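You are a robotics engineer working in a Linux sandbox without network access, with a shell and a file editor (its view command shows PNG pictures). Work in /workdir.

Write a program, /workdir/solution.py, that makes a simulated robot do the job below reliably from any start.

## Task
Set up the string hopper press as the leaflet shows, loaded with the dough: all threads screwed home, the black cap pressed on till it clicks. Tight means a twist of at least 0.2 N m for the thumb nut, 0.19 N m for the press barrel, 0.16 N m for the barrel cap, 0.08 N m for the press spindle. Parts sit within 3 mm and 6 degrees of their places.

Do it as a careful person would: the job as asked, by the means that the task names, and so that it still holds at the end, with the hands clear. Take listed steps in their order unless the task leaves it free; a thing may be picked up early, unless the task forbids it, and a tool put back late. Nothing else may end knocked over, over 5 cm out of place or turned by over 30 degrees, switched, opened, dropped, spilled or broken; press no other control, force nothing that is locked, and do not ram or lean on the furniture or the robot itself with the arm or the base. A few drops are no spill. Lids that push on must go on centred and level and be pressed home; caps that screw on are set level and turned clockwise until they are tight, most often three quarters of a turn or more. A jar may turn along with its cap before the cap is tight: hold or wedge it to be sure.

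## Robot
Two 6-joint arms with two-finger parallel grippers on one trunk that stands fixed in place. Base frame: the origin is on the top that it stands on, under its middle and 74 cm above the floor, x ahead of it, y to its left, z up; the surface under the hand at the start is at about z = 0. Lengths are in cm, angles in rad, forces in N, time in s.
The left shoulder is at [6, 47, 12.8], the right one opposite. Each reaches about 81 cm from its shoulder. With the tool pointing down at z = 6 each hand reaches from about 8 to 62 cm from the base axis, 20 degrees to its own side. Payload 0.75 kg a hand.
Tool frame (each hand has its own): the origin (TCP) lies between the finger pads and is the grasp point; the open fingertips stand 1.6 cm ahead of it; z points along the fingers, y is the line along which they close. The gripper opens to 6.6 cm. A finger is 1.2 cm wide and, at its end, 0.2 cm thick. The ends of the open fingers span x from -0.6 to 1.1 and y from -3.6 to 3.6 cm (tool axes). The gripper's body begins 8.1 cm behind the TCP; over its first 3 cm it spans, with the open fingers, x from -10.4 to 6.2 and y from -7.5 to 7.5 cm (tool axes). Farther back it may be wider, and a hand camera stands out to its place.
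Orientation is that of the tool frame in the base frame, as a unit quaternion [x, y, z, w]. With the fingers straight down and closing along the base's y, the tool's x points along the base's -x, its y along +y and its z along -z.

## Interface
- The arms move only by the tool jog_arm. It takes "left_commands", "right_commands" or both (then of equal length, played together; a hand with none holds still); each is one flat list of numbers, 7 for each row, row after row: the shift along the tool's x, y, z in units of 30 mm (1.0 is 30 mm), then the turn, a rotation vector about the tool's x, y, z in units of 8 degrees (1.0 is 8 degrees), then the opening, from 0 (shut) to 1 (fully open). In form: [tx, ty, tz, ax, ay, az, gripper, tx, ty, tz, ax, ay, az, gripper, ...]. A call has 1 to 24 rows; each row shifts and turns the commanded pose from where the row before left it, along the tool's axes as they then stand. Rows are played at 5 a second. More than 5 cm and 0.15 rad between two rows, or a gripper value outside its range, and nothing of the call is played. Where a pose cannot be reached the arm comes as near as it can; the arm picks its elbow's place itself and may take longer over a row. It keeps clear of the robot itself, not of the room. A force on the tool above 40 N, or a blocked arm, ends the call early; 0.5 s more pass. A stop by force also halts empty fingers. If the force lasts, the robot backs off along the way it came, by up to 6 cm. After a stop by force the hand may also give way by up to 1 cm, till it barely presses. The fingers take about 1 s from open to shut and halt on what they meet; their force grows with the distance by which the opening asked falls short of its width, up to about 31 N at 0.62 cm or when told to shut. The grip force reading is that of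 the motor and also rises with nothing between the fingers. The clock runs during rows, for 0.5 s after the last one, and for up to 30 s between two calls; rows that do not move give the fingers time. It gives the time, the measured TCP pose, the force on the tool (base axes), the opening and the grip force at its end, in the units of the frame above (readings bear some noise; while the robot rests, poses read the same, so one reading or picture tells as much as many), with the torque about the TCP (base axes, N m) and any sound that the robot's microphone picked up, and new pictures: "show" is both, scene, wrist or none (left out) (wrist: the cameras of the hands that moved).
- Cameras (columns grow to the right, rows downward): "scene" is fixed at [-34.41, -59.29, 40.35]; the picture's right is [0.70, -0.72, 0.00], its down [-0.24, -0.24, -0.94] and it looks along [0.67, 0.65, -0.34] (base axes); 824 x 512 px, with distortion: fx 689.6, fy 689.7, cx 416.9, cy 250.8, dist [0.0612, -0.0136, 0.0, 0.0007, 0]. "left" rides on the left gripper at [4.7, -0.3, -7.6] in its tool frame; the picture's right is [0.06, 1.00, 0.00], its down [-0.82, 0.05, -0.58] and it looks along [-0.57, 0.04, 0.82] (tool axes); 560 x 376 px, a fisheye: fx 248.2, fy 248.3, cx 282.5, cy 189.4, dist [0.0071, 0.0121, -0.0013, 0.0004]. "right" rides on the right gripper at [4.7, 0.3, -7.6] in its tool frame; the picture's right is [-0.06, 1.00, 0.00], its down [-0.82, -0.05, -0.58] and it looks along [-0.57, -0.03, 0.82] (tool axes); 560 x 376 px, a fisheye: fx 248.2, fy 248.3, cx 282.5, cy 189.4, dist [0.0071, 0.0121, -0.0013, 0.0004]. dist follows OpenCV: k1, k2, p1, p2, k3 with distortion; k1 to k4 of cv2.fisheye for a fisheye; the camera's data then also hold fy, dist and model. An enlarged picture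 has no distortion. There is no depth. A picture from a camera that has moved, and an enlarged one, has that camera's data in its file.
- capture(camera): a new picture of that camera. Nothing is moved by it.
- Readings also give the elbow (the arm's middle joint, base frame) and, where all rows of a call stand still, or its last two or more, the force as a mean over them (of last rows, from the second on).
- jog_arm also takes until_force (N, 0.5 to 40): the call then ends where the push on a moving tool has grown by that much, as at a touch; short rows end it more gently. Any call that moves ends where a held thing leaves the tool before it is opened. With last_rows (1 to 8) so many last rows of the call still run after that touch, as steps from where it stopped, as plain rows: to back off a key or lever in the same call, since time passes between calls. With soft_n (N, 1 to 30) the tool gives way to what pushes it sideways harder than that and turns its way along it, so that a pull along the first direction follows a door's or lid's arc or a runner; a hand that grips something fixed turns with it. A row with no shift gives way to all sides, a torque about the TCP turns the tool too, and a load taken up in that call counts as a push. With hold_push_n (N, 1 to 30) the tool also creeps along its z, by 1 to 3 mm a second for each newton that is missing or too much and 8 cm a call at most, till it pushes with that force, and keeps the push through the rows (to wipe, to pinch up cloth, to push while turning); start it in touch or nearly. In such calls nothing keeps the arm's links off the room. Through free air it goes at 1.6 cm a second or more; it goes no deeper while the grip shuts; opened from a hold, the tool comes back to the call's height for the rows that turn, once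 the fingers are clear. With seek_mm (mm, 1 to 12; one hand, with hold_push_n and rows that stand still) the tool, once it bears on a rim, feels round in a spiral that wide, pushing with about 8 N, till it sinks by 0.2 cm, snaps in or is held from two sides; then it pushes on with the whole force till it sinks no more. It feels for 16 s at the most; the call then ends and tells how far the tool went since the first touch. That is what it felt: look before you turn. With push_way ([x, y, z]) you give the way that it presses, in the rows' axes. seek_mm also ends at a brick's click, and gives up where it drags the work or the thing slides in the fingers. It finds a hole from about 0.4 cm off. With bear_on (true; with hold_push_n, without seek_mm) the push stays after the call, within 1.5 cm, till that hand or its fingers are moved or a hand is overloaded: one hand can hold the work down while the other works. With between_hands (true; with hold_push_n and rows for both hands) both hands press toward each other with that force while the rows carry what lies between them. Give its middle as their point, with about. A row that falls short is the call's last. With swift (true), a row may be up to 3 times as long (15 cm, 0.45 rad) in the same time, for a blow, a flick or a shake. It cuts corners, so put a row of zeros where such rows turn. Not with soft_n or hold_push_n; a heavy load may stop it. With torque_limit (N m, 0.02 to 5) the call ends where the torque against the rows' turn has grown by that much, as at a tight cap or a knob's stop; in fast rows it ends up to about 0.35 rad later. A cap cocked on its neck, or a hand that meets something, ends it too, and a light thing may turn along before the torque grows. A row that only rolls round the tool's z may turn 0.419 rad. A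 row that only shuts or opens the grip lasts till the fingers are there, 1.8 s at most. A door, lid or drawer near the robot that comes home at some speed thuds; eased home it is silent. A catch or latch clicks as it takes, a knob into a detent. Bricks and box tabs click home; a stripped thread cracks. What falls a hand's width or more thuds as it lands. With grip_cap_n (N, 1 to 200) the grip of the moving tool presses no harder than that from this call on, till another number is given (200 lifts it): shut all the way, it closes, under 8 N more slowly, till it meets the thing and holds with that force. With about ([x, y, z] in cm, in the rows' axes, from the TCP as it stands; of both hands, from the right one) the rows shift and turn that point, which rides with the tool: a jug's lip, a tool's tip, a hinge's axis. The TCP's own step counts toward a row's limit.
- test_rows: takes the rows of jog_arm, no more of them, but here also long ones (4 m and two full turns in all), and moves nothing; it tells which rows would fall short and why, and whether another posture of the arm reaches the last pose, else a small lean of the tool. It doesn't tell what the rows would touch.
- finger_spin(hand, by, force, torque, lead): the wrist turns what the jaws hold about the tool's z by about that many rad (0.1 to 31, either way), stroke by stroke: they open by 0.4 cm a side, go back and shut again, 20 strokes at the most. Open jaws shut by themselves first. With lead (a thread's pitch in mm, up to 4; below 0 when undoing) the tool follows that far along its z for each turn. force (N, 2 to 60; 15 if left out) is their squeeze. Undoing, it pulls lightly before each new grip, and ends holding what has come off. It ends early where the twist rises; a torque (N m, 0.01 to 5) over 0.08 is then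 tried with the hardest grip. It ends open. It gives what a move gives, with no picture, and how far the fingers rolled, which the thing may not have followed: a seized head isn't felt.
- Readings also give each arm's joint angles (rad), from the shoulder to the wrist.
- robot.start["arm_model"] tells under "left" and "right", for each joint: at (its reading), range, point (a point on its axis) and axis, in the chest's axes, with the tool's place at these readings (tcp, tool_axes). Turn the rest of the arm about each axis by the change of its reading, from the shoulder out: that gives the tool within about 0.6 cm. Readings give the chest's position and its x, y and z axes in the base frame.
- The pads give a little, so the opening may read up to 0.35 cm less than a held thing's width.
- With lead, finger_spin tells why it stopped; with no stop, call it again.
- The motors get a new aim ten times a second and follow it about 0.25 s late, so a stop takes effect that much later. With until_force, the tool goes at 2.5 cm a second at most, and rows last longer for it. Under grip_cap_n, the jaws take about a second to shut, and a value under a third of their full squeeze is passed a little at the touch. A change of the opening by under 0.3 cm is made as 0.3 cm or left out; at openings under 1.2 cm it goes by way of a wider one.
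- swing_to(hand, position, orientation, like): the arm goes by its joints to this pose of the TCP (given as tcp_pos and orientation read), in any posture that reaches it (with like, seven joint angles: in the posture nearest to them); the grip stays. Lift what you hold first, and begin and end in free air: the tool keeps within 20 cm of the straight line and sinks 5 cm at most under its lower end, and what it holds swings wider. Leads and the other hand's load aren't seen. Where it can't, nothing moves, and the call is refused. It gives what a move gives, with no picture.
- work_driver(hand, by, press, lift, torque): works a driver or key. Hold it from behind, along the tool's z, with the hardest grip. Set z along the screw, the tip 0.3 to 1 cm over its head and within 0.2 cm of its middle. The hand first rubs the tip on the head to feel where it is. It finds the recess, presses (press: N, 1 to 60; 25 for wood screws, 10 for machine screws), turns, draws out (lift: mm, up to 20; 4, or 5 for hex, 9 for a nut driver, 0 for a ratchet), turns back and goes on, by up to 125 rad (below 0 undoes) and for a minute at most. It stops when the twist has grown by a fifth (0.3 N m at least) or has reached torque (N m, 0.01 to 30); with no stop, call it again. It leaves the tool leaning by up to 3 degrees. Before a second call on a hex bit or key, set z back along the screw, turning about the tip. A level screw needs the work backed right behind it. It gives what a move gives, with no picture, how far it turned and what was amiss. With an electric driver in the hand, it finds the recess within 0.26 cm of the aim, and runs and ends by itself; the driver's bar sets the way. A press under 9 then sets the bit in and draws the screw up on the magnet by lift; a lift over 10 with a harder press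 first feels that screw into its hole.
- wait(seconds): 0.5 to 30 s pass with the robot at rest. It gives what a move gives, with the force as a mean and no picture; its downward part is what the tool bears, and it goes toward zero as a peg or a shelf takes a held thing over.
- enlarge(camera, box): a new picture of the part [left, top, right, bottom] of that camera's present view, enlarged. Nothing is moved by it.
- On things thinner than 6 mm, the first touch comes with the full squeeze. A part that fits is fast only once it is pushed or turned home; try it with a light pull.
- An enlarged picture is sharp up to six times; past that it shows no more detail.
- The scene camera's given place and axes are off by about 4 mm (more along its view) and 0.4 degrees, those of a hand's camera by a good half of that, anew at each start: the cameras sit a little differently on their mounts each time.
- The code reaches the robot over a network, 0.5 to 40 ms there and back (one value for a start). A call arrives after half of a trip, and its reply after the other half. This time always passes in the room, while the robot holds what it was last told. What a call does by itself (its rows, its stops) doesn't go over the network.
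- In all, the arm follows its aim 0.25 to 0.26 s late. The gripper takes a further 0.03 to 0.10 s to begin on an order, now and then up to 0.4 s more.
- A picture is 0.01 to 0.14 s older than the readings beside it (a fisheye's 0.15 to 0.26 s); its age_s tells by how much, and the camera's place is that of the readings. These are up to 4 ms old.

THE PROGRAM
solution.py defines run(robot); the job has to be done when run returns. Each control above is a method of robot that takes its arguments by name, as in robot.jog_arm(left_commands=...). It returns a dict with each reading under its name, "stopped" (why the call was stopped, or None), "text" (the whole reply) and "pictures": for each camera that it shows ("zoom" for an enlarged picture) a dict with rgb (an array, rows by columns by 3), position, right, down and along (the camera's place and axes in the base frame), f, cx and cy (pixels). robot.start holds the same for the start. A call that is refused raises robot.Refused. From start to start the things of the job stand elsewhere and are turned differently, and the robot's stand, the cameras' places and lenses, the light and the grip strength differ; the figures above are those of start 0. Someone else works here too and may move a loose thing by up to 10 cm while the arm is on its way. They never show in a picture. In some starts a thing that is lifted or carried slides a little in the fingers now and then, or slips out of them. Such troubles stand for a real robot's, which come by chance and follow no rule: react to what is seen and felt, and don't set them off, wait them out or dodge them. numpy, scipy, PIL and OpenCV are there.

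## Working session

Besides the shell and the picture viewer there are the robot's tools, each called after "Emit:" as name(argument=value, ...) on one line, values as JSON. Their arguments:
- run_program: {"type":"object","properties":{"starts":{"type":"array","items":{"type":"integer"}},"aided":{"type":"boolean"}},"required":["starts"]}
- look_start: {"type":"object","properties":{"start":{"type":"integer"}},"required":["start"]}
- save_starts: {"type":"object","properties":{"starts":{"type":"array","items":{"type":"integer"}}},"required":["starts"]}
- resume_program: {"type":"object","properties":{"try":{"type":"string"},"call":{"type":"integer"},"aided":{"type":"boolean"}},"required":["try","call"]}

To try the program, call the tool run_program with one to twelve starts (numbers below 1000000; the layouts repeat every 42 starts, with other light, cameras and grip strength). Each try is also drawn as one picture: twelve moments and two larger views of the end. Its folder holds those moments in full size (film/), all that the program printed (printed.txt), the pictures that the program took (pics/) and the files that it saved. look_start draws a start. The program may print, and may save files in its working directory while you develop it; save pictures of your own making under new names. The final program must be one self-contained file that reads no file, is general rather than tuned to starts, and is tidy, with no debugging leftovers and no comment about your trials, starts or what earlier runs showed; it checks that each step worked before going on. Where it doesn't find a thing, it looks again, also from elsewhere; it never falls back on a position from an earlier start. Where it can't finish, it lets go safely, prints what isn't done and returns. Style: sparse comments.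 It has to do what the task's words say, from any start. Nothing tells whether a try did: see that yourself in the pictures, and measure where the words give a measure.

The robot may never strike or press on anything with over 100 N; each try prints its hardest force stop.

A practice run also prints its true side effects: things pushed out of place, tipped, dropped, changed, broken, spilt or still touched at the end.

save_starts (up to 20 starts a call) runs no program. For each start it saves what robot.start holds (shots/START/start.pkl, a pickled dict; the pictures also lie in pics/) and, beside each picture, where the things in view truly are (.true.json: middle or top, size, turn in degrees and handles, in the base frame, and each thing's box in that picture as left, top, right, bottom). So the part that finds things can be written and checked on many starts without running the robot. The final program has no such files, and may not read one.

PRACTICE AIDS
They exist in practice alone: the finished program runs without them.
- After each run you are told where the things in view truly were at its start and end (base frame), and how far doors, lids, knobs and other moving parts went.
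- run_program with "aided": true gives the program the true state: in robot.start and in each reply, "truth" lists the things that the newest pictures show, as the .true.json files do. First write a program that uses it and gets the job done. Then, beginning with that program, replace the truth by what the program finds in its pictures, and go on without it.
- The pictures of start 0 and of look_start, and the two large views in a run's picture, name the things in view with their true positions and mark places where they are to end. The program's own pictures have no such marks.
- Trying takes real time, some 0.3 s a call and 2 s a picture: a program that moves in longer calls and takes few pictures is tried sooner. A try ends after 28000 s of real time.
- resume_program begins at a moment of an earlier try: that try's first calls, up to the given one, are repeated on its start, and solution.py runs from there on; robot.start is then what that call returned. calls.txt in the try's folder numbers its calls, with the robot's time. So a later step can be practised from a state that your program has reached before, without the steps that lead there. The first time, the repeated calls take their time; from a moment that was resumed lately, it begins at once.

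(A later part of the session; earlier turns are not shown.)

View /workdir/runs/001_start0/pics/001_zoom.png

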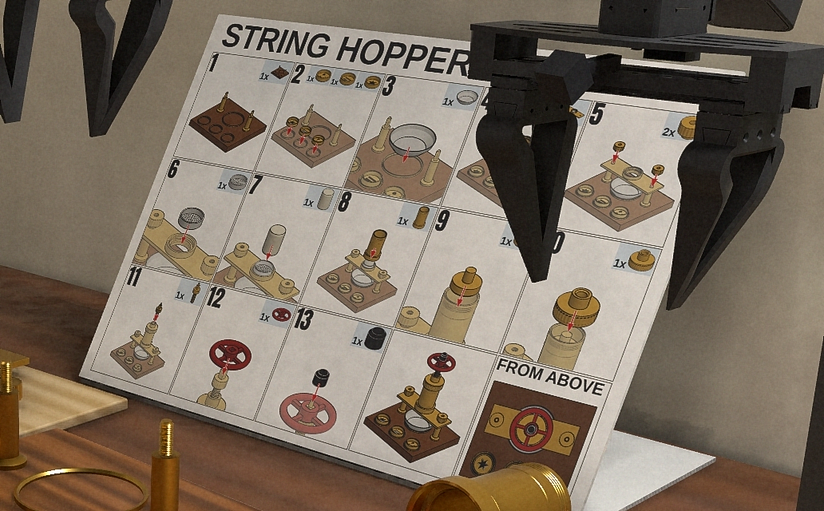

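View /workdir/runs/001_start0/pics/009_zoom.png

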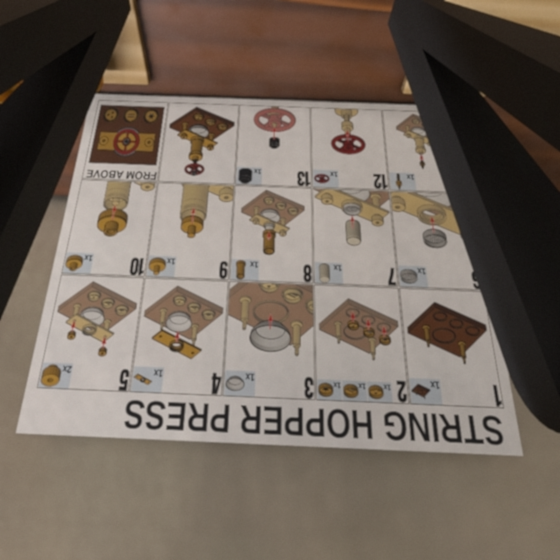

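View /workdir/runs/001_start0/pics/006_zoom.png

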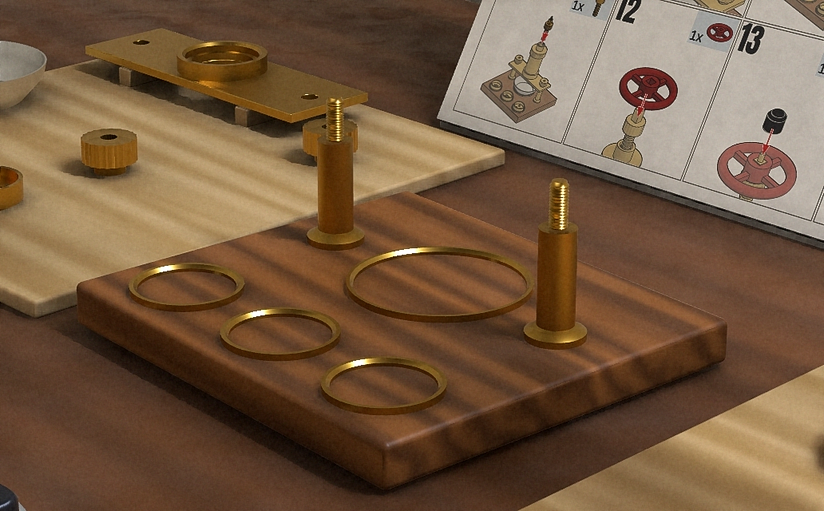

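View /workdir/runs/001_start0/pics/007_zoom.png

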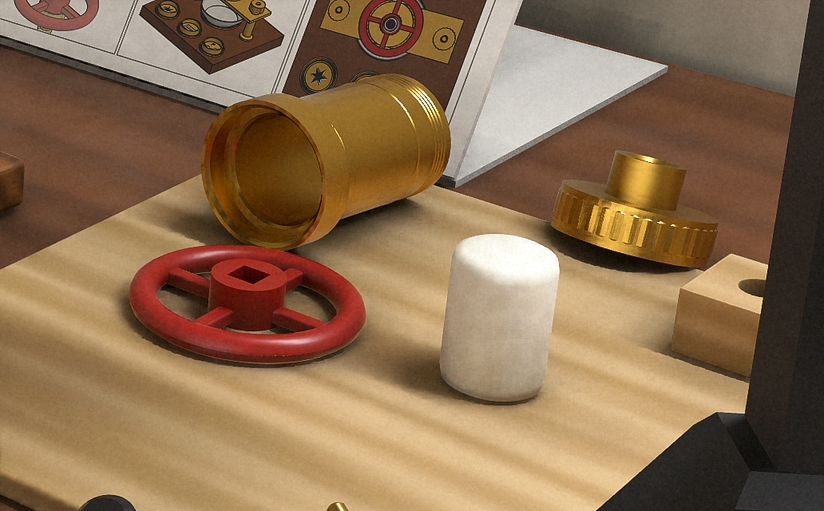

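View /workdir/runs/001_start0/film.png

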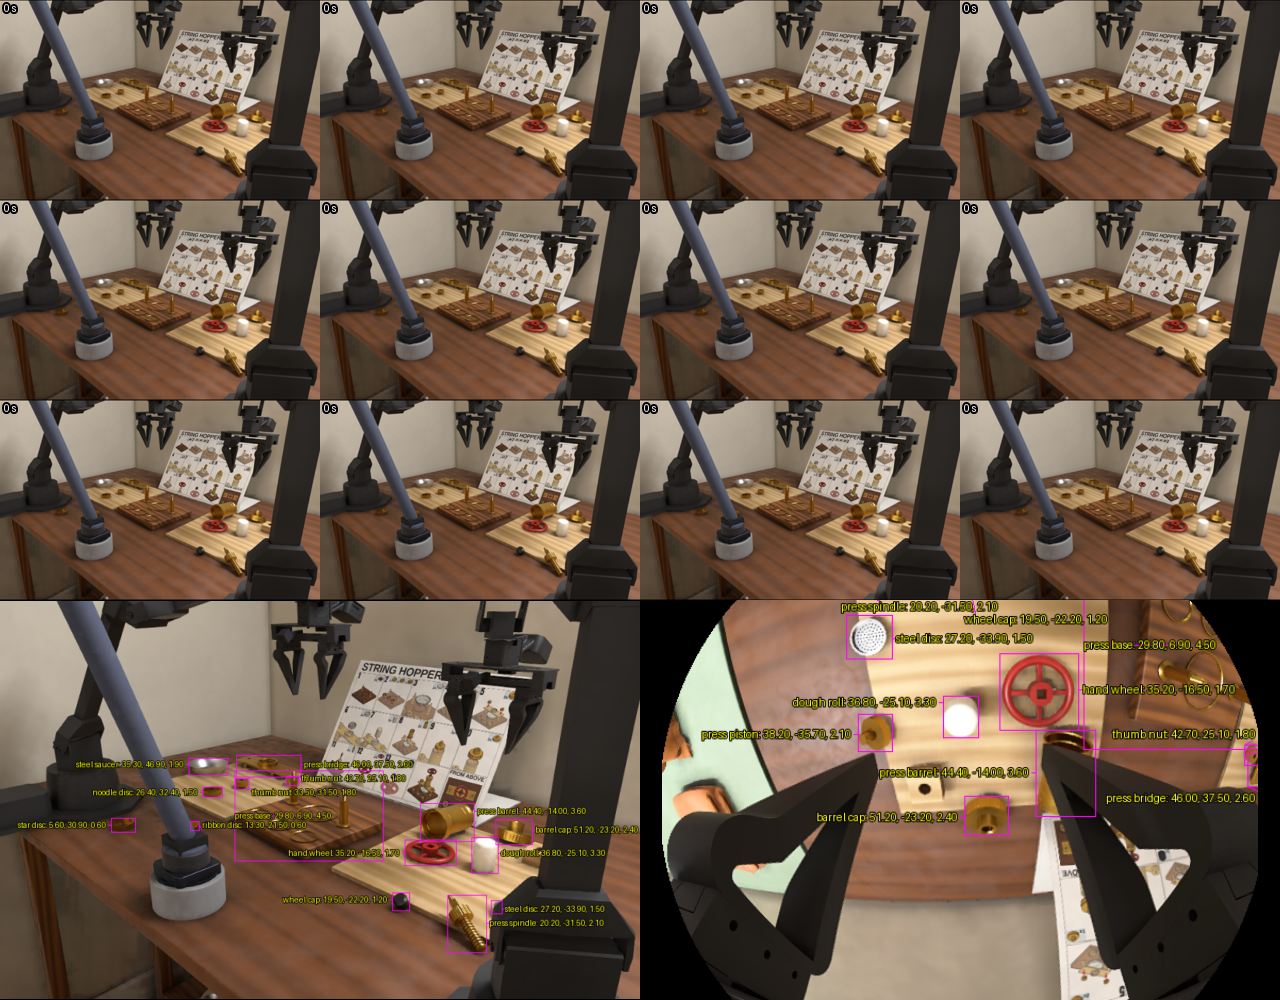

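```bash
cd /workdir; cat > tools_list.py <<'EOF'
import json,sys,glob,collections
def truth(s):
    d={}
    for c in ['scene','left','right']:
        for t in json.load(open(f'shots/{s}/pics/000_{c}.true.json'))['things']:
            d[(t['name'],tuple(t['centre']))]=t
    return list(d.values())
if __name__=='__main__':
    ss=sorted(int(p.split('/')[1]) for p in glob.glob('shots/*'))
    by=collections.defaultdict(list)
    for s in ss:
        for t in truth(s): by[t['name']].append((s,t))
    for n,l in by.items():
        print(n,l[0][1]['size'])
        print('   '+' | '.join(f"{s}: {t['centre'][0]:.0f},{t['centre'][1]:.0f},{t['centre'][2]} y{t['yaw']:.0f} t{t['tilt']}"+('' if t['size']==l[0][1]['size'] else ' '+str(t['size'])) for s,t in l))
EOF
python3 tools_list.py
python3 - <<'EOF'
from PIL import Image
for k in range(0,20,6):
    im=Image.new('RGB',(824*2,512*3))
    for i in range(6):
        if k+i<20: im.paste(Image.open(f'/workdir/shots/{k+i}/pics/000_scene.png'),((i%2)*824,(i//2)*512))
    im.save(f'/tmp/m{k}.png')
EOF
```

```text
press base [21.0, 18.8, 9.0]
   0: 30,7,4.5 y-94 t0 | 1: 36,-4,4.5 y-97 t0 | 2: 41,7,4.5 y-91 t0 | 3: 38,-4,4.5 y10 t0 | 4: 35,-4,4.5 y-88 t0 | 5: 38,-4,4.5 y4 t0 | 6: 38,-3,4.5 y-90 t0 | 7: 30,7,4.5 y-179 t0 | 8: 34,6,4.5 y-90 t0 | 9: 33,6,4.5 y9 t0 | 10: 35,-4,4.5 y-90 t0 | 11: 38,7,4.5 y-175 t0 | 12: 36,7,4.5 y-90 t0 | 13: 33,-3,4.5 y167 t0 | 14: 40,6,4.5 y-92 t0 | 15: 33,6,4.5 y-97 t0 | 16: 39,2,4.5 y-95 t0 | 17: 32,-4,4.5 y0 t0 | 18: 34,6,4.5 y-95 t0 | 19: 31,-2,4.5 y-177 t0
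steel saucer [9.2, 9.2, 2.0]
   0: 35,47,1.9 y-170 t0 | 1: 29,38,1.9 y-122 t0 | 2: 34,42,1.9 y-90 t0 | 3: 29,33,1.9 y-171 t0 | 4: 36,30,1.9 y-146 t0 | 5: 35,38,1.9 y68 t0 | 6: 35,37,1.9 y-111 t0 | 7: 34,46,1.9 y12 t0 | 8: 34,42,1.9 y-90 t0 | 9: 35,48,1.9 y15 t16 | 10: 32,35,1.9 y103 t0 | 11: 34,42,1.9 y-90 t0 | 12: 32,41,1.9 y-171 t0 | 13: 35,35,1.9 y0 t0 | 14: 34,48,1.8 y94 t15 | 15: 26,49,1.8 y-141 t14 | 16: 33,39,1.9 y-67 t0 | 17: 34,38,1.9 y53 t16 | 18: 29,40,1.9 y16 t0 | 19: 34,39,1.7 y81 t13
press bridge [17.6, 5.6, 1.4]
   0: 46,38,2.6 y-90 t0 | 1: 46,28,2.6 y-90 t0 | 2: 46,38,2.6 y-90 t0 | 3: 46,28,2.6 y-90 t0 | 4: 46,28,2.6 y-90 t0 | 5: 46,28,2.6 y-90 t0 | 6: 46,28,2.6 y-90 t0 | 7: 46,36,2.6 y-89 t0 | 8: 46,38,2.6 y-90 t0 | 9: 46,38,2.6 y-90 t0 | 10: 46,28,2.6 y-90 t0 | 11: 46,38,2.6 y-90 t0 | 12: 41,38,2.6 y-90 t0 | 13: 46,28,2.6 y-90 t0 | 14: 46,38,2.6 y-90 t0 | 15: 41,38,2.6 y-90 t0 | 16: 46,32,2.6 y-90 t0 | 17: 46,28,2.6 y-90 t0 | 18: 41,38,2.6 y-90 t0 | 19: 46,28,2.6 y-90 t0
steel disc [4.0, 4.0, 1.1]
   0: 27,-34,1.5 y85 t0 | 1: 34,-45,1.4 y-25 t28 | 2: 23,-10,1.5 y123 t0 | 3: 21,-20,1.5 y126 t0 | 4: 31,-43,1.5 y15 t0 | 5: 39,-32,1.5 y77 t0 | 6: 22,-31,1.5 y177 t0 | 7: 21,-14,1.5 y59 t0 | 8: 20,-24,1.2 y-107 t20 | 9: 25,-9,1.5 y79 t0 | 10: 20,-22,1.2 y67 t22 | 11: 20,-12,1.1 y143 t19 | 12: 21,-10,1.5 y33 t0 | 13: 22,-37,1.5 y100 t0 | 14: 38,-33,1.5 y-78 t0 | 15: 15,-32,1.5 y155 t0 | 16: 21,-23,1.5 y163 t0 | 17: 22,-44,1.5 y4 t0 | 18: 15,-20,1.2 y178 t20 | 19: 34,-44,1.5 y-75 t0
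star disc [4.0, 4.0, 1.1]
   0: 6,31,0.6 y0 t0 | 1: 9,22,0.6 y-31 t0 | 2: 22,44,1.5 y77 t0 | 3: 5,29,0.6 y129 t0 | 4: 20,15,1.3 y176 t25 | 5: 15,27,0.6 y-180 t0 | 6: 20,36,1.1 y-126 t19 | 7: 14,30,0.6 y61 t0 | 8: 14,34,0.6 y85 t0 | 9: 15,21,0.6 y-24 t0 | 10: 26,24,1.5 y95 t0 | 11: 11,22,0.6 y89 t0 | 12: -0,23,0.6 y-155 t0 | 13: 17,37,0.6 y18 t0 | 14: 15,23,0.6 y-110 t0 | 15: 8,23,0.6 y-77 t0 | 16: 20,23,1.2 y-171 t23 | 17: 11,13,0.6 y-9 t0 | 18: 17,19,1.1 y-60 t19 | 19: 10,15,0.6 y123 t0
ribbon disc [4.0, 4.0, 1.1]
   0: 13,22,0.6 y101 t0 | 1: 14,32,0.6 y-40 t0 | 2: 23,23,1.5 y124 t0 | 3: 6,16,0.6 y126 t0 | 4: 21,24,1.5 y72 t0 | 5: 15,36,0.6 y-42 t0 | 6: 22,17,1.5 y15 t0 | 7: 23,34,1.5 y129 t0 | 8: 16,25,0.6 y68 t0 | 9: 27,25,1.5 y174 t0 | 10: 11,14,0.6 y172 t0 | 11: 25,43,1.5 y7 t0 | 12: 19,44,1.5 y-49 t0 | 13: 25,30,1.5 y-9 t0 | 14: 21,35,1.5 y-180 t0 | 15: 3,29,0.6 y78 t0 | 16: 11,28,0.6 y130 t0 | 17: 12,26,0.6 y-95 t0 | 18: 14,31,1.1 y-140 t17 | 19: 28,23,1.5 y-159 t0
noodle disc [4.0, 4.0, 1.1]
   0: 26,32,1.5 y-112 t0 | 1: 27,14,1.5 y-69 t0 | 2: 4,22,0.6 y108 t0 | 3: 14,17,0.6 y107 t0 | 4: 12,34,0.6 y111 t0 | 5: 7,14,0.6 y-110 t0 | 6: 17,10,0.6 y148 t0 | 7: 12,20,0.6 y135 t0 | 8: 29,22,1.5 y-163 t0 | 9: 4,30,0.6 y168 t0 | 10: 11,32,0.6 y-84 t0 | 11: 21,24,1.5 y176 t0 | 12: 9,28,0.6 y135 t0 | 13: 19,26,1.0 y-100 t15 | 14: 26,36,1.5 y171 t0 | 15: 23,28,1.5 y-29 t0 | 16: 19,16,1.1 y-35 t17 | 17: 26,26,1.5 y93 t0 | 18: 2,31,0.6 y-3 t0 | 19: 10,25,0.6 y125 t0
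dough roll [3.4, 3.4, 4.8]
   0: 37,-25,3.3 y2 t0 | 1: 16,-36,1.6 y88 t89 | 2: 23,-18,3.3 y5 t0 | 3: 39,-37,3.3 y-3 t0 | 4: 25,-22,3.3 y-57 t0 | 5: 47,-20,3.3 y-54 t0 | 6: 34,-19,3.3 y126 t0 | 7: 28,-5,2.6 y-126 t56 | 8: 34,-23,3.3 y-105 t0 | 9: 42,-40,1.6 y179 t90 | 10: 25,-29,3.3 y-171 t0 | 11: 27,-17,3.3 y5 t0 | 12: 20,-24,3.3 y-21 t0 | 13: 37,-37,3.3 y98 t0 | 14: 27,-34,3.3 y49 t0 | 15: 16,-23,3.3 y117 t0 | 16: 20,-30,3.3 y-1 t0 | 17: 17,-30,1.6 y92 t90 | 18: 11,-33,1.6 y93 t90 | 19: 36,-18,3.3 y83 t0
press piston [4.0, 4.0, 2.8]
   0: 38,-36,2.1 y51 t29 | 1: 24,-45,2.3 y-167 t0 | 2: 22,-31,2.3 y57 t0 | 3: 22,-46,2.1 y-145 t26 | 4: 38,-44,2.3 y79 t0 | 5: 24,-45,2.3 y-166 t0 | 6: 31,-37,2.3 y-165 t0 | 7: 34,-8,2.1 y146 t29 | 8: 24,-36,1.9 y34 t19 | 9: 22,-32,2.3 y-31 t0 | 10: 41,-35,2.3 y-24 t0 | 11: 24,-32,2.3 y-64 t0 | 12: 45,-32,2.3 y-27 t0 | 13: 42,-46,1.9 y-127 t19 | 14: 33,-25,2.3 y3 t0 | 15: 22,-31,2.3 y26 t0 | 16: 27,-38,2.3 y-6 t0 | 17: 34,-41,2.3 y8 t0 | 18: 29,-32,2.3 y-174 t0 | 19: 22,-32,2.3 y-180 t0
hand wheel [8.2, 8.2, 1.6]
   0: 35,-16,1.7 y-90 t0 | 1: 47,-34,1.7 y-175 t0 | 2: 34,-12,1.7 y-11 t0 | 3: 36,-22,1.7 y67 t0 | 4: 34,-24,1.7 y-96 t0 | 5: 35,-22,1.7 y151 t0 | 6: 35,-26,1.7 y-90 t0 | 7: 34,-21,1.7 y89 t0 | 8: 36,-14,1.7 y171 t0 | 9: 35,-16,1.7 y-90 t0 | 10: 20,-39,1.7 y-56 t15 | 11: 35,-16,1.7 y-90 t0 | 12: 30,-16,1.7 y-90 t0 | 13: 27,-24,1.7 y-46 t0 | 14: 35,-16,1.7 y-90 t0 | 15: 28,-14,1.7 y42 t0 | 16: 33,-22,1.7 y-83 t0 | 17: 35,-26,1.7 y-90 t0 | 18: 29,-19,1.7 y1 t0 | 19: 35,-26,1.7 y-90 t0
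thumb nut [2.8, 2.8, 1.8]
   0: 34,32,1.8 y90 t0 | 0: 43,25,1.8 y-3 t0 | 1: 35,22,1.8 y117 t0 | 1: 43,13,1.8 y-167 t0 | 2: 39,31,1.8 y-117 t0 | 2: 36,25,1.8 y102 t0 | 3: 36,23,1.8 y-55 t0 | 3: 37,14,1.8 y173 t0 | 4: 33,20,1.8 y-81 t0 | 4: 48,10,1.8 y43 t0 | 5: 25,39,1.0 y-87 t10 | 5: 31,17,1.8 y165 t0 | 6: 34,25,1.8 y50 t0 | 6: 30,17,1.8 y80 t0 | 7: 37,30,1.8 y74 t0 | 7: 38,22,1.8 y72 t0 | 8: 37,32,1.8 y-152 t0 | 8: 40,18,1.4 y1 t90 | 9: 30,35,1.8 y1 t0 | 9: 36,21,1.8 y62 t0 | 10: 35,21,1.8 y-94 t0 | 10: 44,14,1.8 y175 t0 | 11: 34,30,1.8 y-61 t0 | 11: 31,21,1.8 y-2 t0 | 12: 30,32,1.8 y128 t0 | 12: 41,22,1.8 y-32 t0 | 13: 34,22,1.8 y90 t0 | 13: 35,17,1.8 y-172 t0 | 14: 38,40,1.8 y1 t0 | 14: 42,19,1.3 y-178 t52 | 15: 32,31,1.8 y92 t0 | 15: 36,25,1.8 y72 t0 | 16: 35,28,1.8 y18 t0 | 16: 36,21,1.8 y-64 t0 | 17: 40,25,1.8 y-170 t0 | 17: 49,-13,0.9 y164 t0 | 18: 26,29,1.8 y-175 t0 | 18: 31,23,1.8 y-17 t0 | 19: 24,39,1.2 y-113 t50 | 19: 47,12,1.8 y21 t0
press barrel [5.7, 5.7, 8.5]
   0: 44,-14,3.6 y49 t94 | 1: 39,-23,3.6 y157 t94 | 2: 44,-11,3.6 y-127 t94 | 3: 45,-23,5.2 y90 t0 | 4: 45,-24,3.6 y-179 t94 | 5: 50,-35,3.3 y148 t90 | 6: 46,-20,3.3 y158 t90 | 7: 45,-14,5.2 y85 t0 | 8: 45,-13,5.2 y90 t0 | 9: 46,-17,3.6 y128 t94 | 10: 45,-20,3.6 y38 t94 | 11: 47,-15,3.6 y37 t94 | 12: 41,-17,3.6 y96 t94 | 13: 45,-23,5.2 y90 t0 | 14: 46,-15,3.6 y-112 t94 | 15: 33,-29,3.6 y16 t94 | 16: 42,-24,3.6 y110 t94 | 17: 45,-23,5.2 y90 t0 | 18: 43,-22,3.3 y83 t90 | 19: 48,-8,2.7 y-101 t94
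barrel cap [5.7, 5.7, 3.3]
   0: 51,-23,2.4 y133 t17 | 1: 21,-23,2.6 y145 t0 | 2: 30,-27,2.6 y-70 t0 | 3: 45,-32,2.6 y90 t0 | 4: 44,-32,2.6 y87 t0 | 5: 34,-44,2.6 y-64 t0 | 6: 49,-32,2.6 y-152 t0 | 7: 47,-25,2.6 y-22 t0 | 8: 45,-24,2.6 y128 t0 | 9: 29,-28,2.6 y170 t0 | 10: 51,-34,2.4 y39 t18 | 11: 37,-35,2.6 y118 t0 | 12: 28,-36,2.3 y129 t14 | 13: 52,-40,2.3 y-175 t14 | 14: 45,-22,2.6 y90 t0 | 15: 43,-21,2.6 y-163 t0 | 16: 51,-34,2.3 y22 t14 | 17: 47,-33,2.6 y-5 t0 | 18: 22,-31,2.6 y108 t0 | 19: 45,-32,2.6 y90 t0
press spindle [2.8, 2.8, 8.3]
   0: 20,-32,2.1 y-166 t68 | 1: 21,-31,2.2 y-106 t81 | 2: 33,-46,1.3 y-76 t80 | 3: 27,-37,2.2 y8 t80 | 4: 22,-41,2.2 y-26 t80 | 5: 26,-38,2.2 y73 t80 | 6: 26,-43,2.2 y-73 t75 | 7: 38,-32,2.2 y-66 t80 | 8: 13,-19,1.3 y28 t80 | 9: 40,-7,1.5 y21 t94 | 10: 45,-45,2.1 y-70 t68 | 11: 25,-26,2.2 y82 t80 | 12: 31,-27,2.2 y-179 t80 | 13: 36,-29,2.2 y-149 t80 | 14: 49,-32,2.2 y28 t81 | 15: 42,-29,2.2 y-144 t81 | 16: 38,-40,1.6 y-75 t96 | 17: 28,-37,2.2 y48 t81 | 18: 37,-33,2.2 y51 t81 | 19: 25,-25,2.2 y49 t81
wheel cap [2.0, 2.0, 1.6]
   0: 20,-22,1.2 y-180 t33 | 1: 28,-23,1.7 y62 t0 | 2: 41,-32,1.7 y-73 t0 | 3: 38,-43,1.7 y-105 t0 | 4: 43,-18,1.0 y174 t90 | 5: 19,-31,1.2 y-35 t34 | 6: 38,-43,1.7 y-20 t0 | 7: 34,-31,1.7 y161 t0 | 8: 33,-32,1.7 y93 t0 | 9: 52,-32,1.2 y46 t34 | 10: 31,-45,1.7 y-150 t0 | 11: 38,-24,1.7 y-97 t0 | 12: 11,-10,1.0 y112 t86 | 13: 26,-45,1.7 y62 t0 | 14: 20,-13,0.8 y-59 t0 | 15: 41,-36,1.7 y102 t0 | 16: 21,-37,1.7 y-58 t0 | 17: 40,-41,1.7 y-44 t0 | 18: 27,-10,1.7 y-143 t0 | 19: 29,-37,1.7 y106 t0
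```

View /tmp/m0.png

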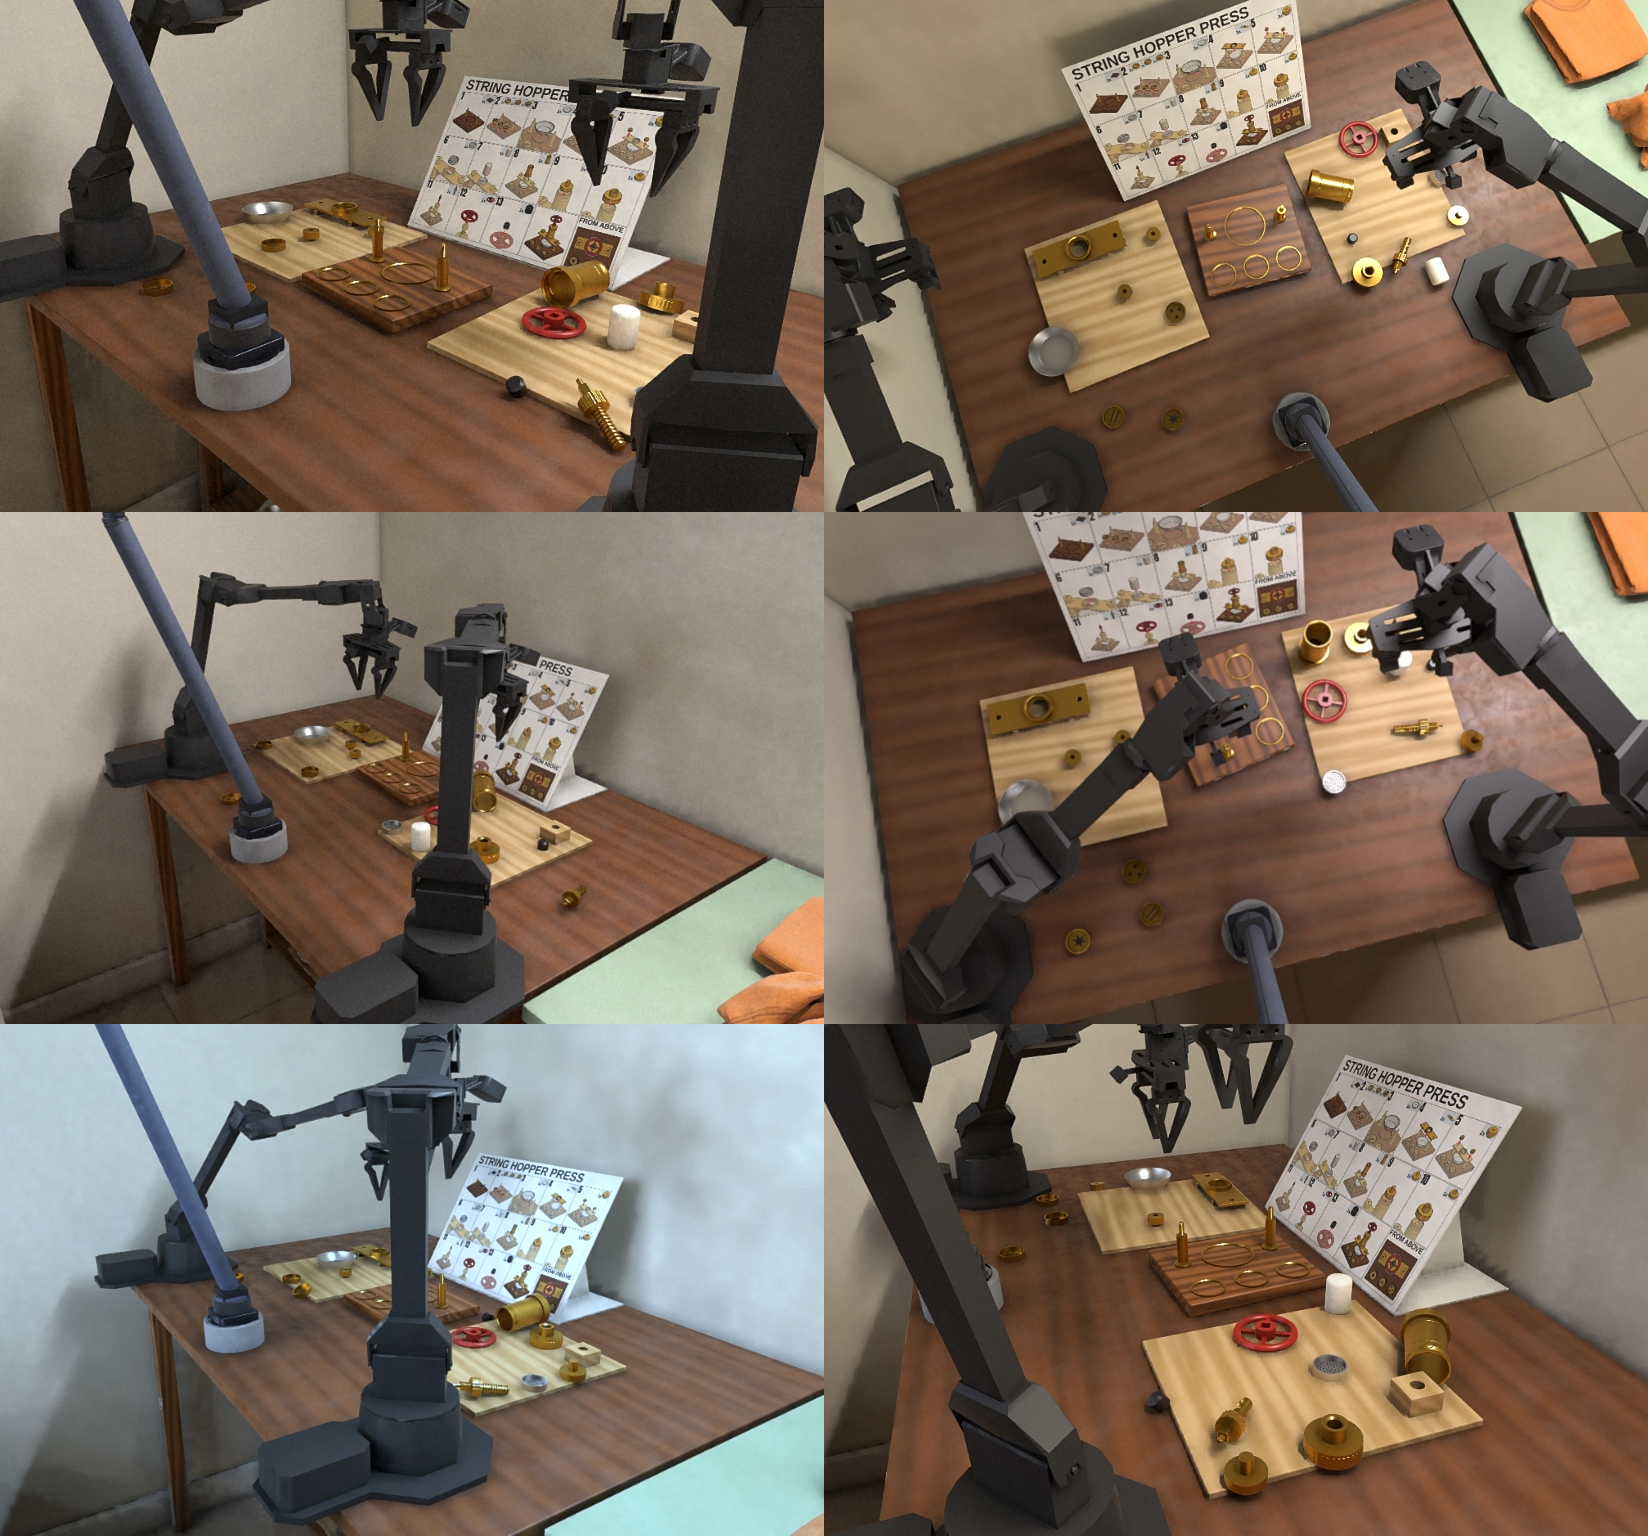

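View /tmp/m6.png

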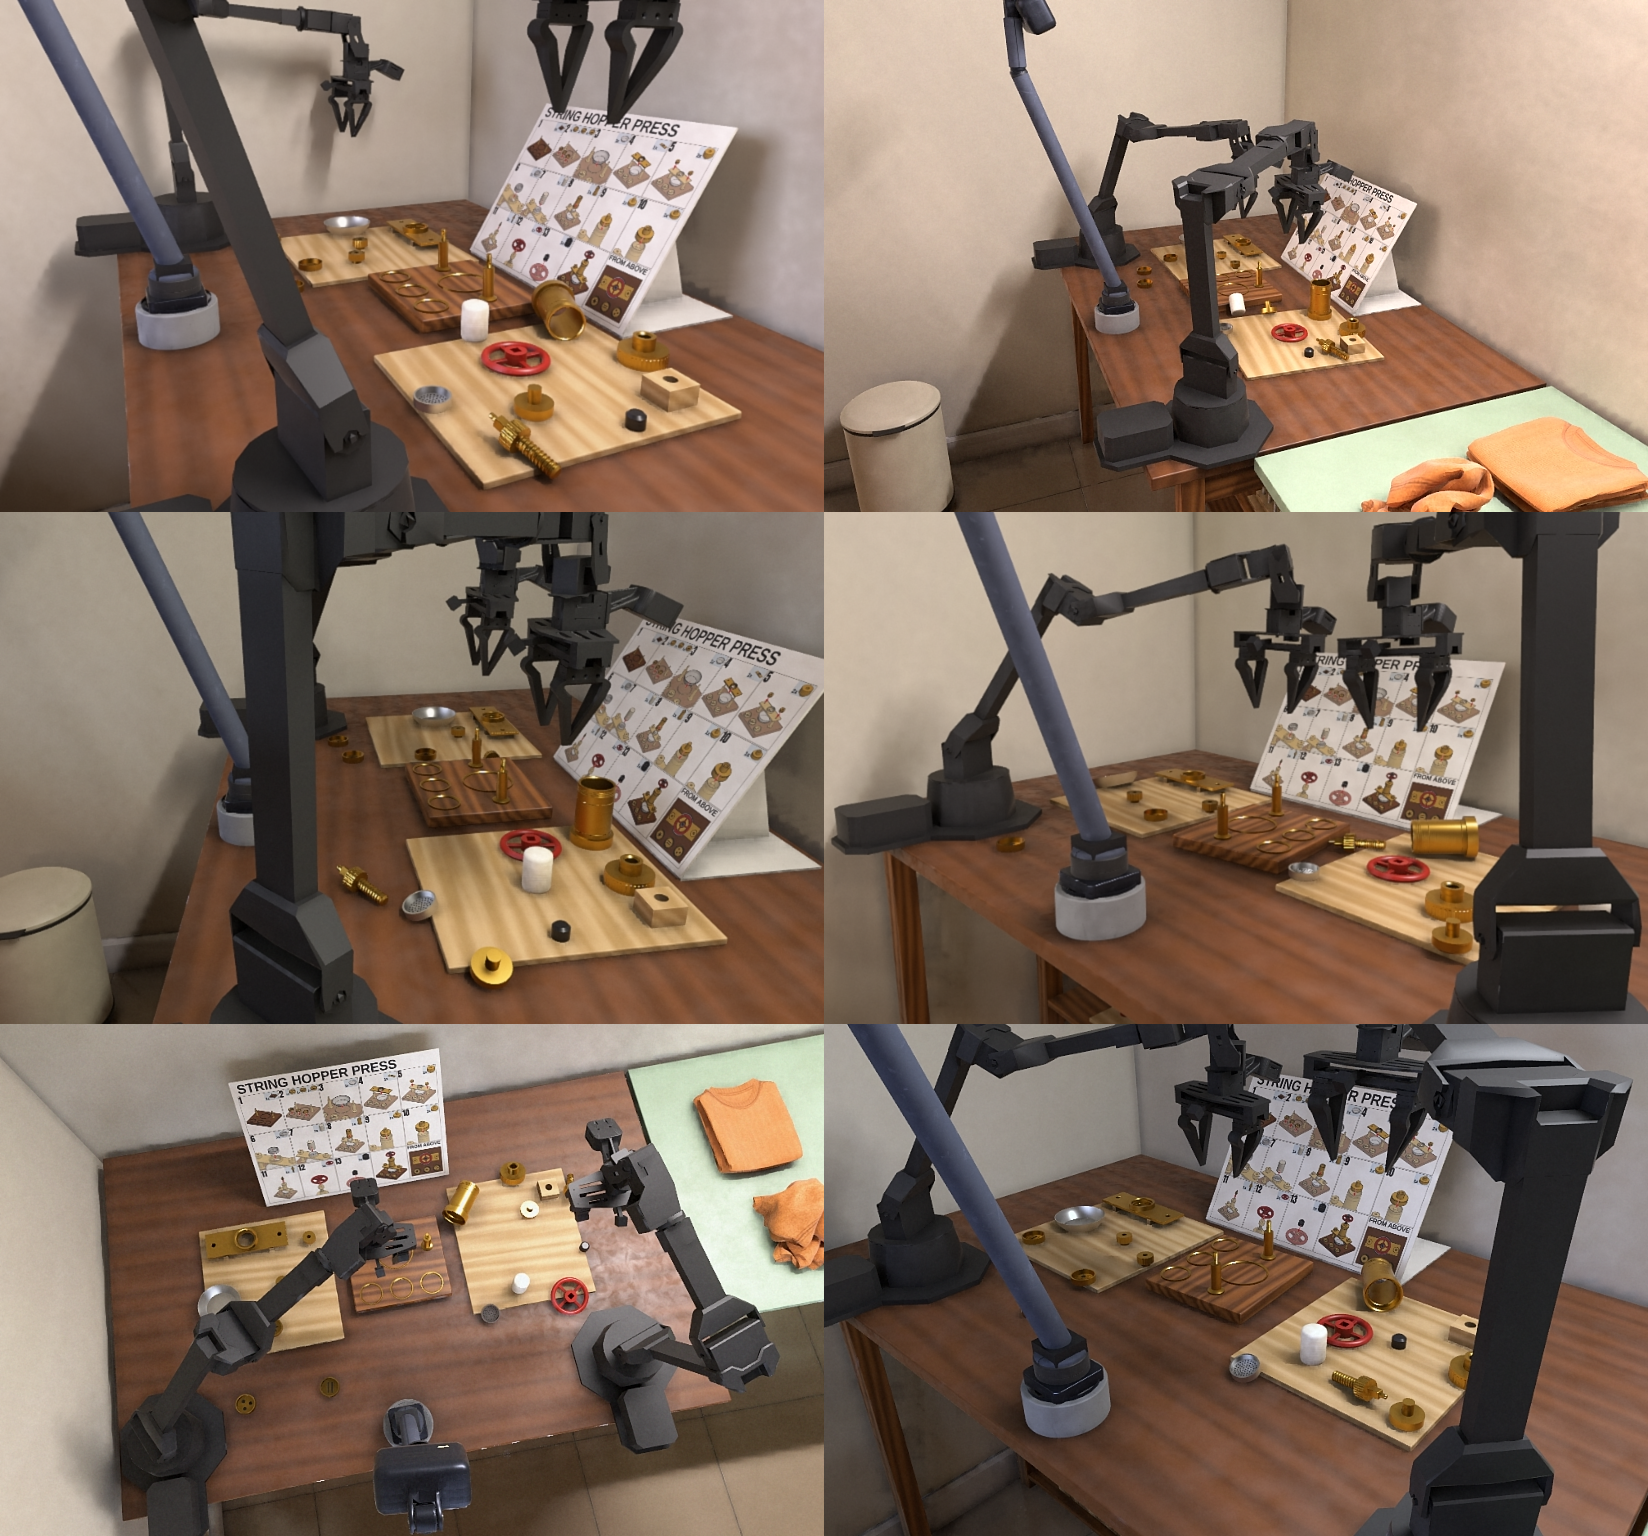

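View /tmp/m12.png

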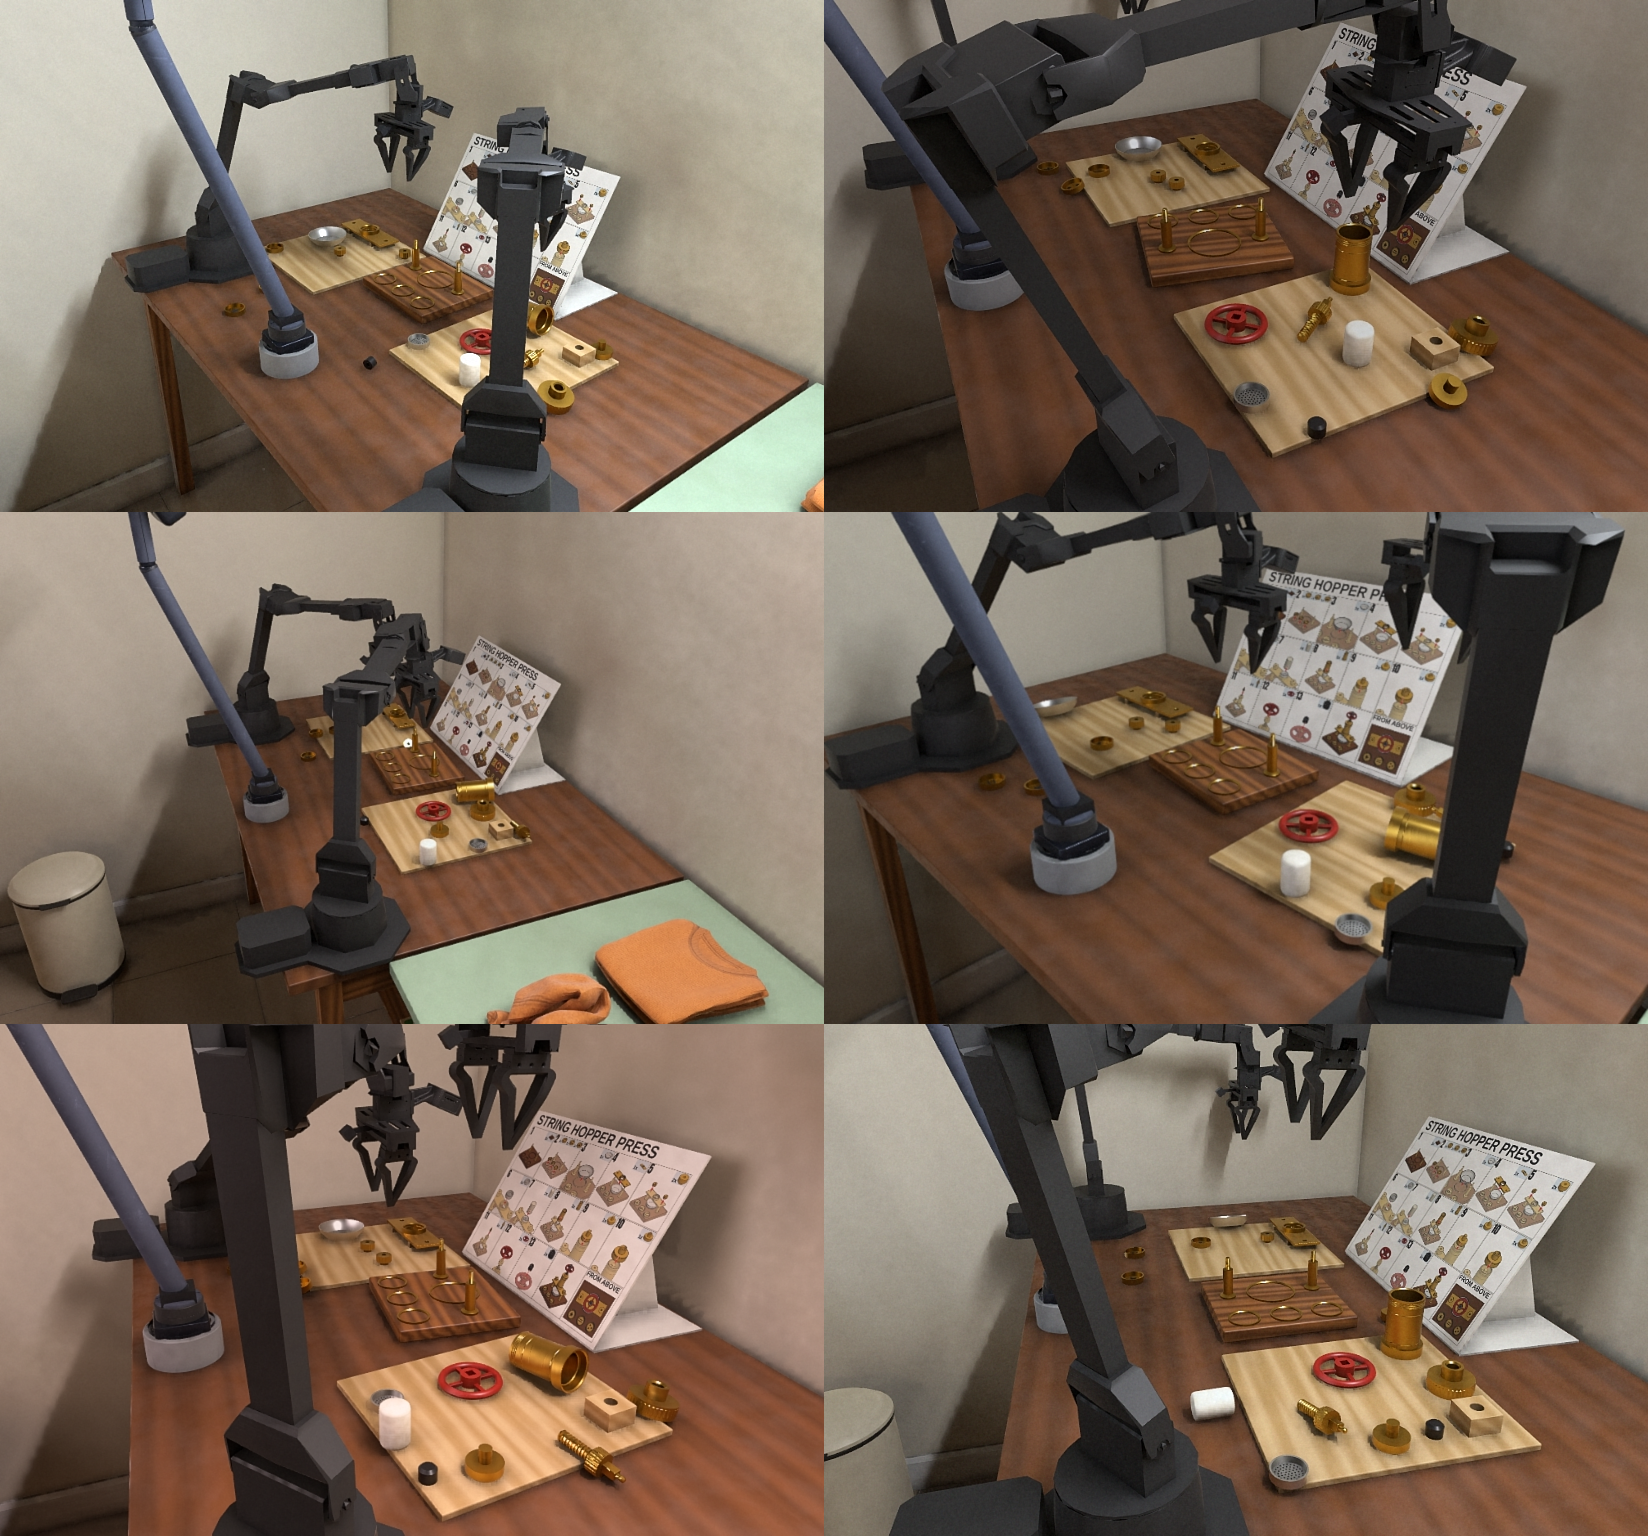

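```bash
cd /workdir; python3 - <<'EOF'
import pickle,numpy as np
for s in range(20):
    d=pickle.load(open(f'shots/{s}/start.pkl','rb'))
    p=d['pictures']
    print(s,d['left_tcp_pos'],d['right_tcp_pos'],d['chest position'],'scene',np.round(p['scene']['position']),p['scene']['f'],p['scene']['rgb'].shape,'L',p['left']['f'],p['left']['rgb'].shape,p['left'].get('model'),p['right']['f'], d['arm_model']['left']['point'][1],d['arm_model']['right']['point'][1])
print(p['left'].keys())
EOF
pip list 2>/dev/null; which gcc g++ cc clang
```

```text
0 [28.52, 5.66, 26.9] [34.12, -24.26, 22.15] [-0.01, -0.01, 12.79] scene [-34. -59.  40.] 689.6 (512, 824, 3) L 248.2 (376, 560, 3) fisheye 248.2 [6.0, 47.0, 0.0] [6.0, -47.0, 0.0]
1 [39.68, 47.02, 29.28] [29.54, -29.68, 29.76] [0.01, -0.01, 12.79] scene [  9.   8. 111.] 568.8 (512, 824, 3) L 248.2 (376, 560, 3) fisheye 248.2 [6.0, 47.0, 0.0] [6.0, -47.0, 0.0]
2 [32.98, 12.92, 21.87] [36.3, -20.77, 21.92] [-0.0, -0.02, 12.79] scene [ -43. -105.   64.] 689.6 (512, 824, 3) L 248.2 (376, 560, 3) fisheye 248.2 [6.0, 47.0, 0.0] [6.0, -47.0, 0.0]
3 [28.99, 0.02, 21.77] [30.96, -28.17, 32.09] [0.01, -0.01, 12.82] scene [  8.   0. 110.] 626.3 (512, 824, 3) L 248.2 (376, 560, 3) fisheye 248.2 [6.0, 47.0, 0.0] [6.0, -47.0, 0.0]
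4 [35.11, 4.81, 21.68] [27.17, -22.74, 31.91] [0.01, 0.01, 12.79] scene [ -37. -112.   49.] 689.6 (512, 824, 3) L 248.2 (376, 560, 3) fisheye 248.2 [6.0, 47.0, 0.0] [6.0, -47.0, 0.0]
5 [29.02, -0.14, 21.76] [29.16, -30.03, 32.57] [0.01, -0.02, 12.8] scene [  8. -88.  47.] 667.3 (512, 824, 3) L 248.2 (376, 560, 3) fisheye 248.2 [6.0, 47.0, 0.0] [6.0, -47.0, 0.0]
6 [39.54, 46.99, 20.38] [30.65, -42.85, 32.57] [0.02, -0.01, 12.81] scene [ -4. -88.  37.] 672.3 (512, 824, 3) L 248.2 (376, 560, 3) fisheye 248.2 [6.0, 47.0, 0.0] [6.0, -47.0, 0.0]
7 [34.04, 9.81, 21.94] [31.6, -27.48, 27.57] [0.0, 0.01, 12.81] scene [ -27. -145.   71.] 689.6 (512, 824, 3) L 248.2 (376, 560, 3) fisheye 248.2 [6.0, 47.0, 0.0] [6.0, -47.0, 0.0]
8 [34.81, 6.85, 21.81] [34.72, -23.33, 21.99] [-0.0, -0.01, 12.79] scene [  9. -86.  43.] 642.5 (512, 824, 3) L 248.2 (376, 560, 3) fisheye 248.2 [6.0, 47.0, 0.0] [6.0, -47.0, 0.0]
9 [34.98, 5.7, 21.89] [31.57, -16.14, 22.1] [0.02, 0.0, 12.82] scene [-40. -63.  35.] 689.6 (512, 824, 3) L 248.2 (376, 560, 3) fisheye 248.2 [6.0, 47.0, 0.0] [6.0, -47.0, 0.0]
10 [29.02, 0.52, 21.72] [27.3, -39.66, 32.28] [-0.0, 0.01, 12.79] scene [-14.   0. 144.] 689.6 (512, 824, 3) L 248.2 (376, 560, 3) fisheye 248.2 [6.0, 47.0, 0.0] [6.0, -47.0, 0.0]
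11 [34.81, 6.68, 21.8] [28.88, -20.55, 29.99] [0.0, 0.01, 12.79] scene [-36. -58.  54.] 689.6 (512, 824, 3) L 248.2 (376, 560, 3) fisheye 248.2 [6.0, 47.0, 0.0] [6.0, -47.0, 0.0]
12 [33.28, 12.28, 25.91] [36.27, -20.79, 22.02] [-0.01, 0.01, 12.81] scene [-43. -96.  67.] 689.6 (512, 824, 3) L 248.2 (376, 560, 3) fisheye 248.2 [6.0, 47.0, 0.0] [6.0, -47.0, 0.0]
13 [39.64, 47.06, 26.02] [31.86, -43.44, 26.48] [-0.01, -0.01, 12.79] scene [ -4. -88.  54.] 689.6 (512, 824, 3) L 248.2 (376, 560, 3) fisheye 248.2 [6.0, 47.0, 0.0] [6.0, -47.0, 0.0]
14 [33.58, 11.3, 21.91] [31.67, -15.81, 25.47] [-0.01, -0.01, 12.79] scene [ -18. -142.   84.] 689.6 (512, 824, 3) L 248.2 (376, 560, 3) fisheye 248.2 [6.0, 47.0, 0.0] [6.0, -47.0, 0.0]
15 [28.97, 1.7, 21.73] [31.28, -27.85, 29.06] [-0.0, 0.02, 12.81] scene [-36. -67.  50.] 689.6 (512, 824, 3) L 248.2 (376, 560, 3) fisheye 248.2 [6.0, 47.0, 0.0] [6.0, -47.0, 0.0]
16 [28.97, -0.74, 21.75] [31.37, -27.75, 34.05] [0.0, 0.0, 12.81] scene [  0. -87.  46.] 669.0 (512, 824, 3) L 248.2 (376, 560, 3) fisheye 248.2 [6.0, 47.0, 0.0] [6.0, -47.0, 0.0]
17 [39.62, 46.99, 20.49] [28.36, -30.85, 34.79] [-0.0, 0.01, 12.81] scene [  5. -91.  44.] 617.6 (512, 824, 3) L 248.2 (376, 560, 3) fisheye 248.2 [6.0, 47.0, 0.0] [6.0, -47.0, 0.0]
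18 [34.9, 6.38, 21.8] [34.5, -23.66, 25.64] [0.01, 0.02, 12.8] scene [-41. -59.  51.] 660.7 (512, 824, 3) L 248.2 (376, 560, 3) fisheye 248.2 [6.0, 47.0, 0.0] [6.0, -47.0, 0.0]
19 [29.01, 0.18, 21.81] [31.24, -31.49, 25.39] [-0.0, -0.03, 12.8] scene [  6. -89.  43.] 626.8 (512, 824, 3) L 248.2 (376, 560, 3) fisheye 248.2 [6.0, 47.0, 0.0] [6.0, -47.0, 0.0]
dict_keys(['position', 'right', 'down', 'along', 'f', 'cx', 'cy', 'fy', 'dist', 'model', 'age_s', 'rgb'])which: no gcc in (/usr/local/sbin:/usr/local/bin:/usr/sbin:/usr/bin:/sbin:/bin)
which: no g++ in (/usr/local/sbin:/usr/local/bin:/usr/sbin:/usr/bin:/sbin:/bin)
which: no cc in (/usr/local/sbin:/usr/local/bin:/usr/sbin:/usr/bin:/sbin:/bin)
which: no clang in (/usr/local/sbin:/usr/local/bin:/usr/sbin:/usr/bin:/sbin:/bin)
```

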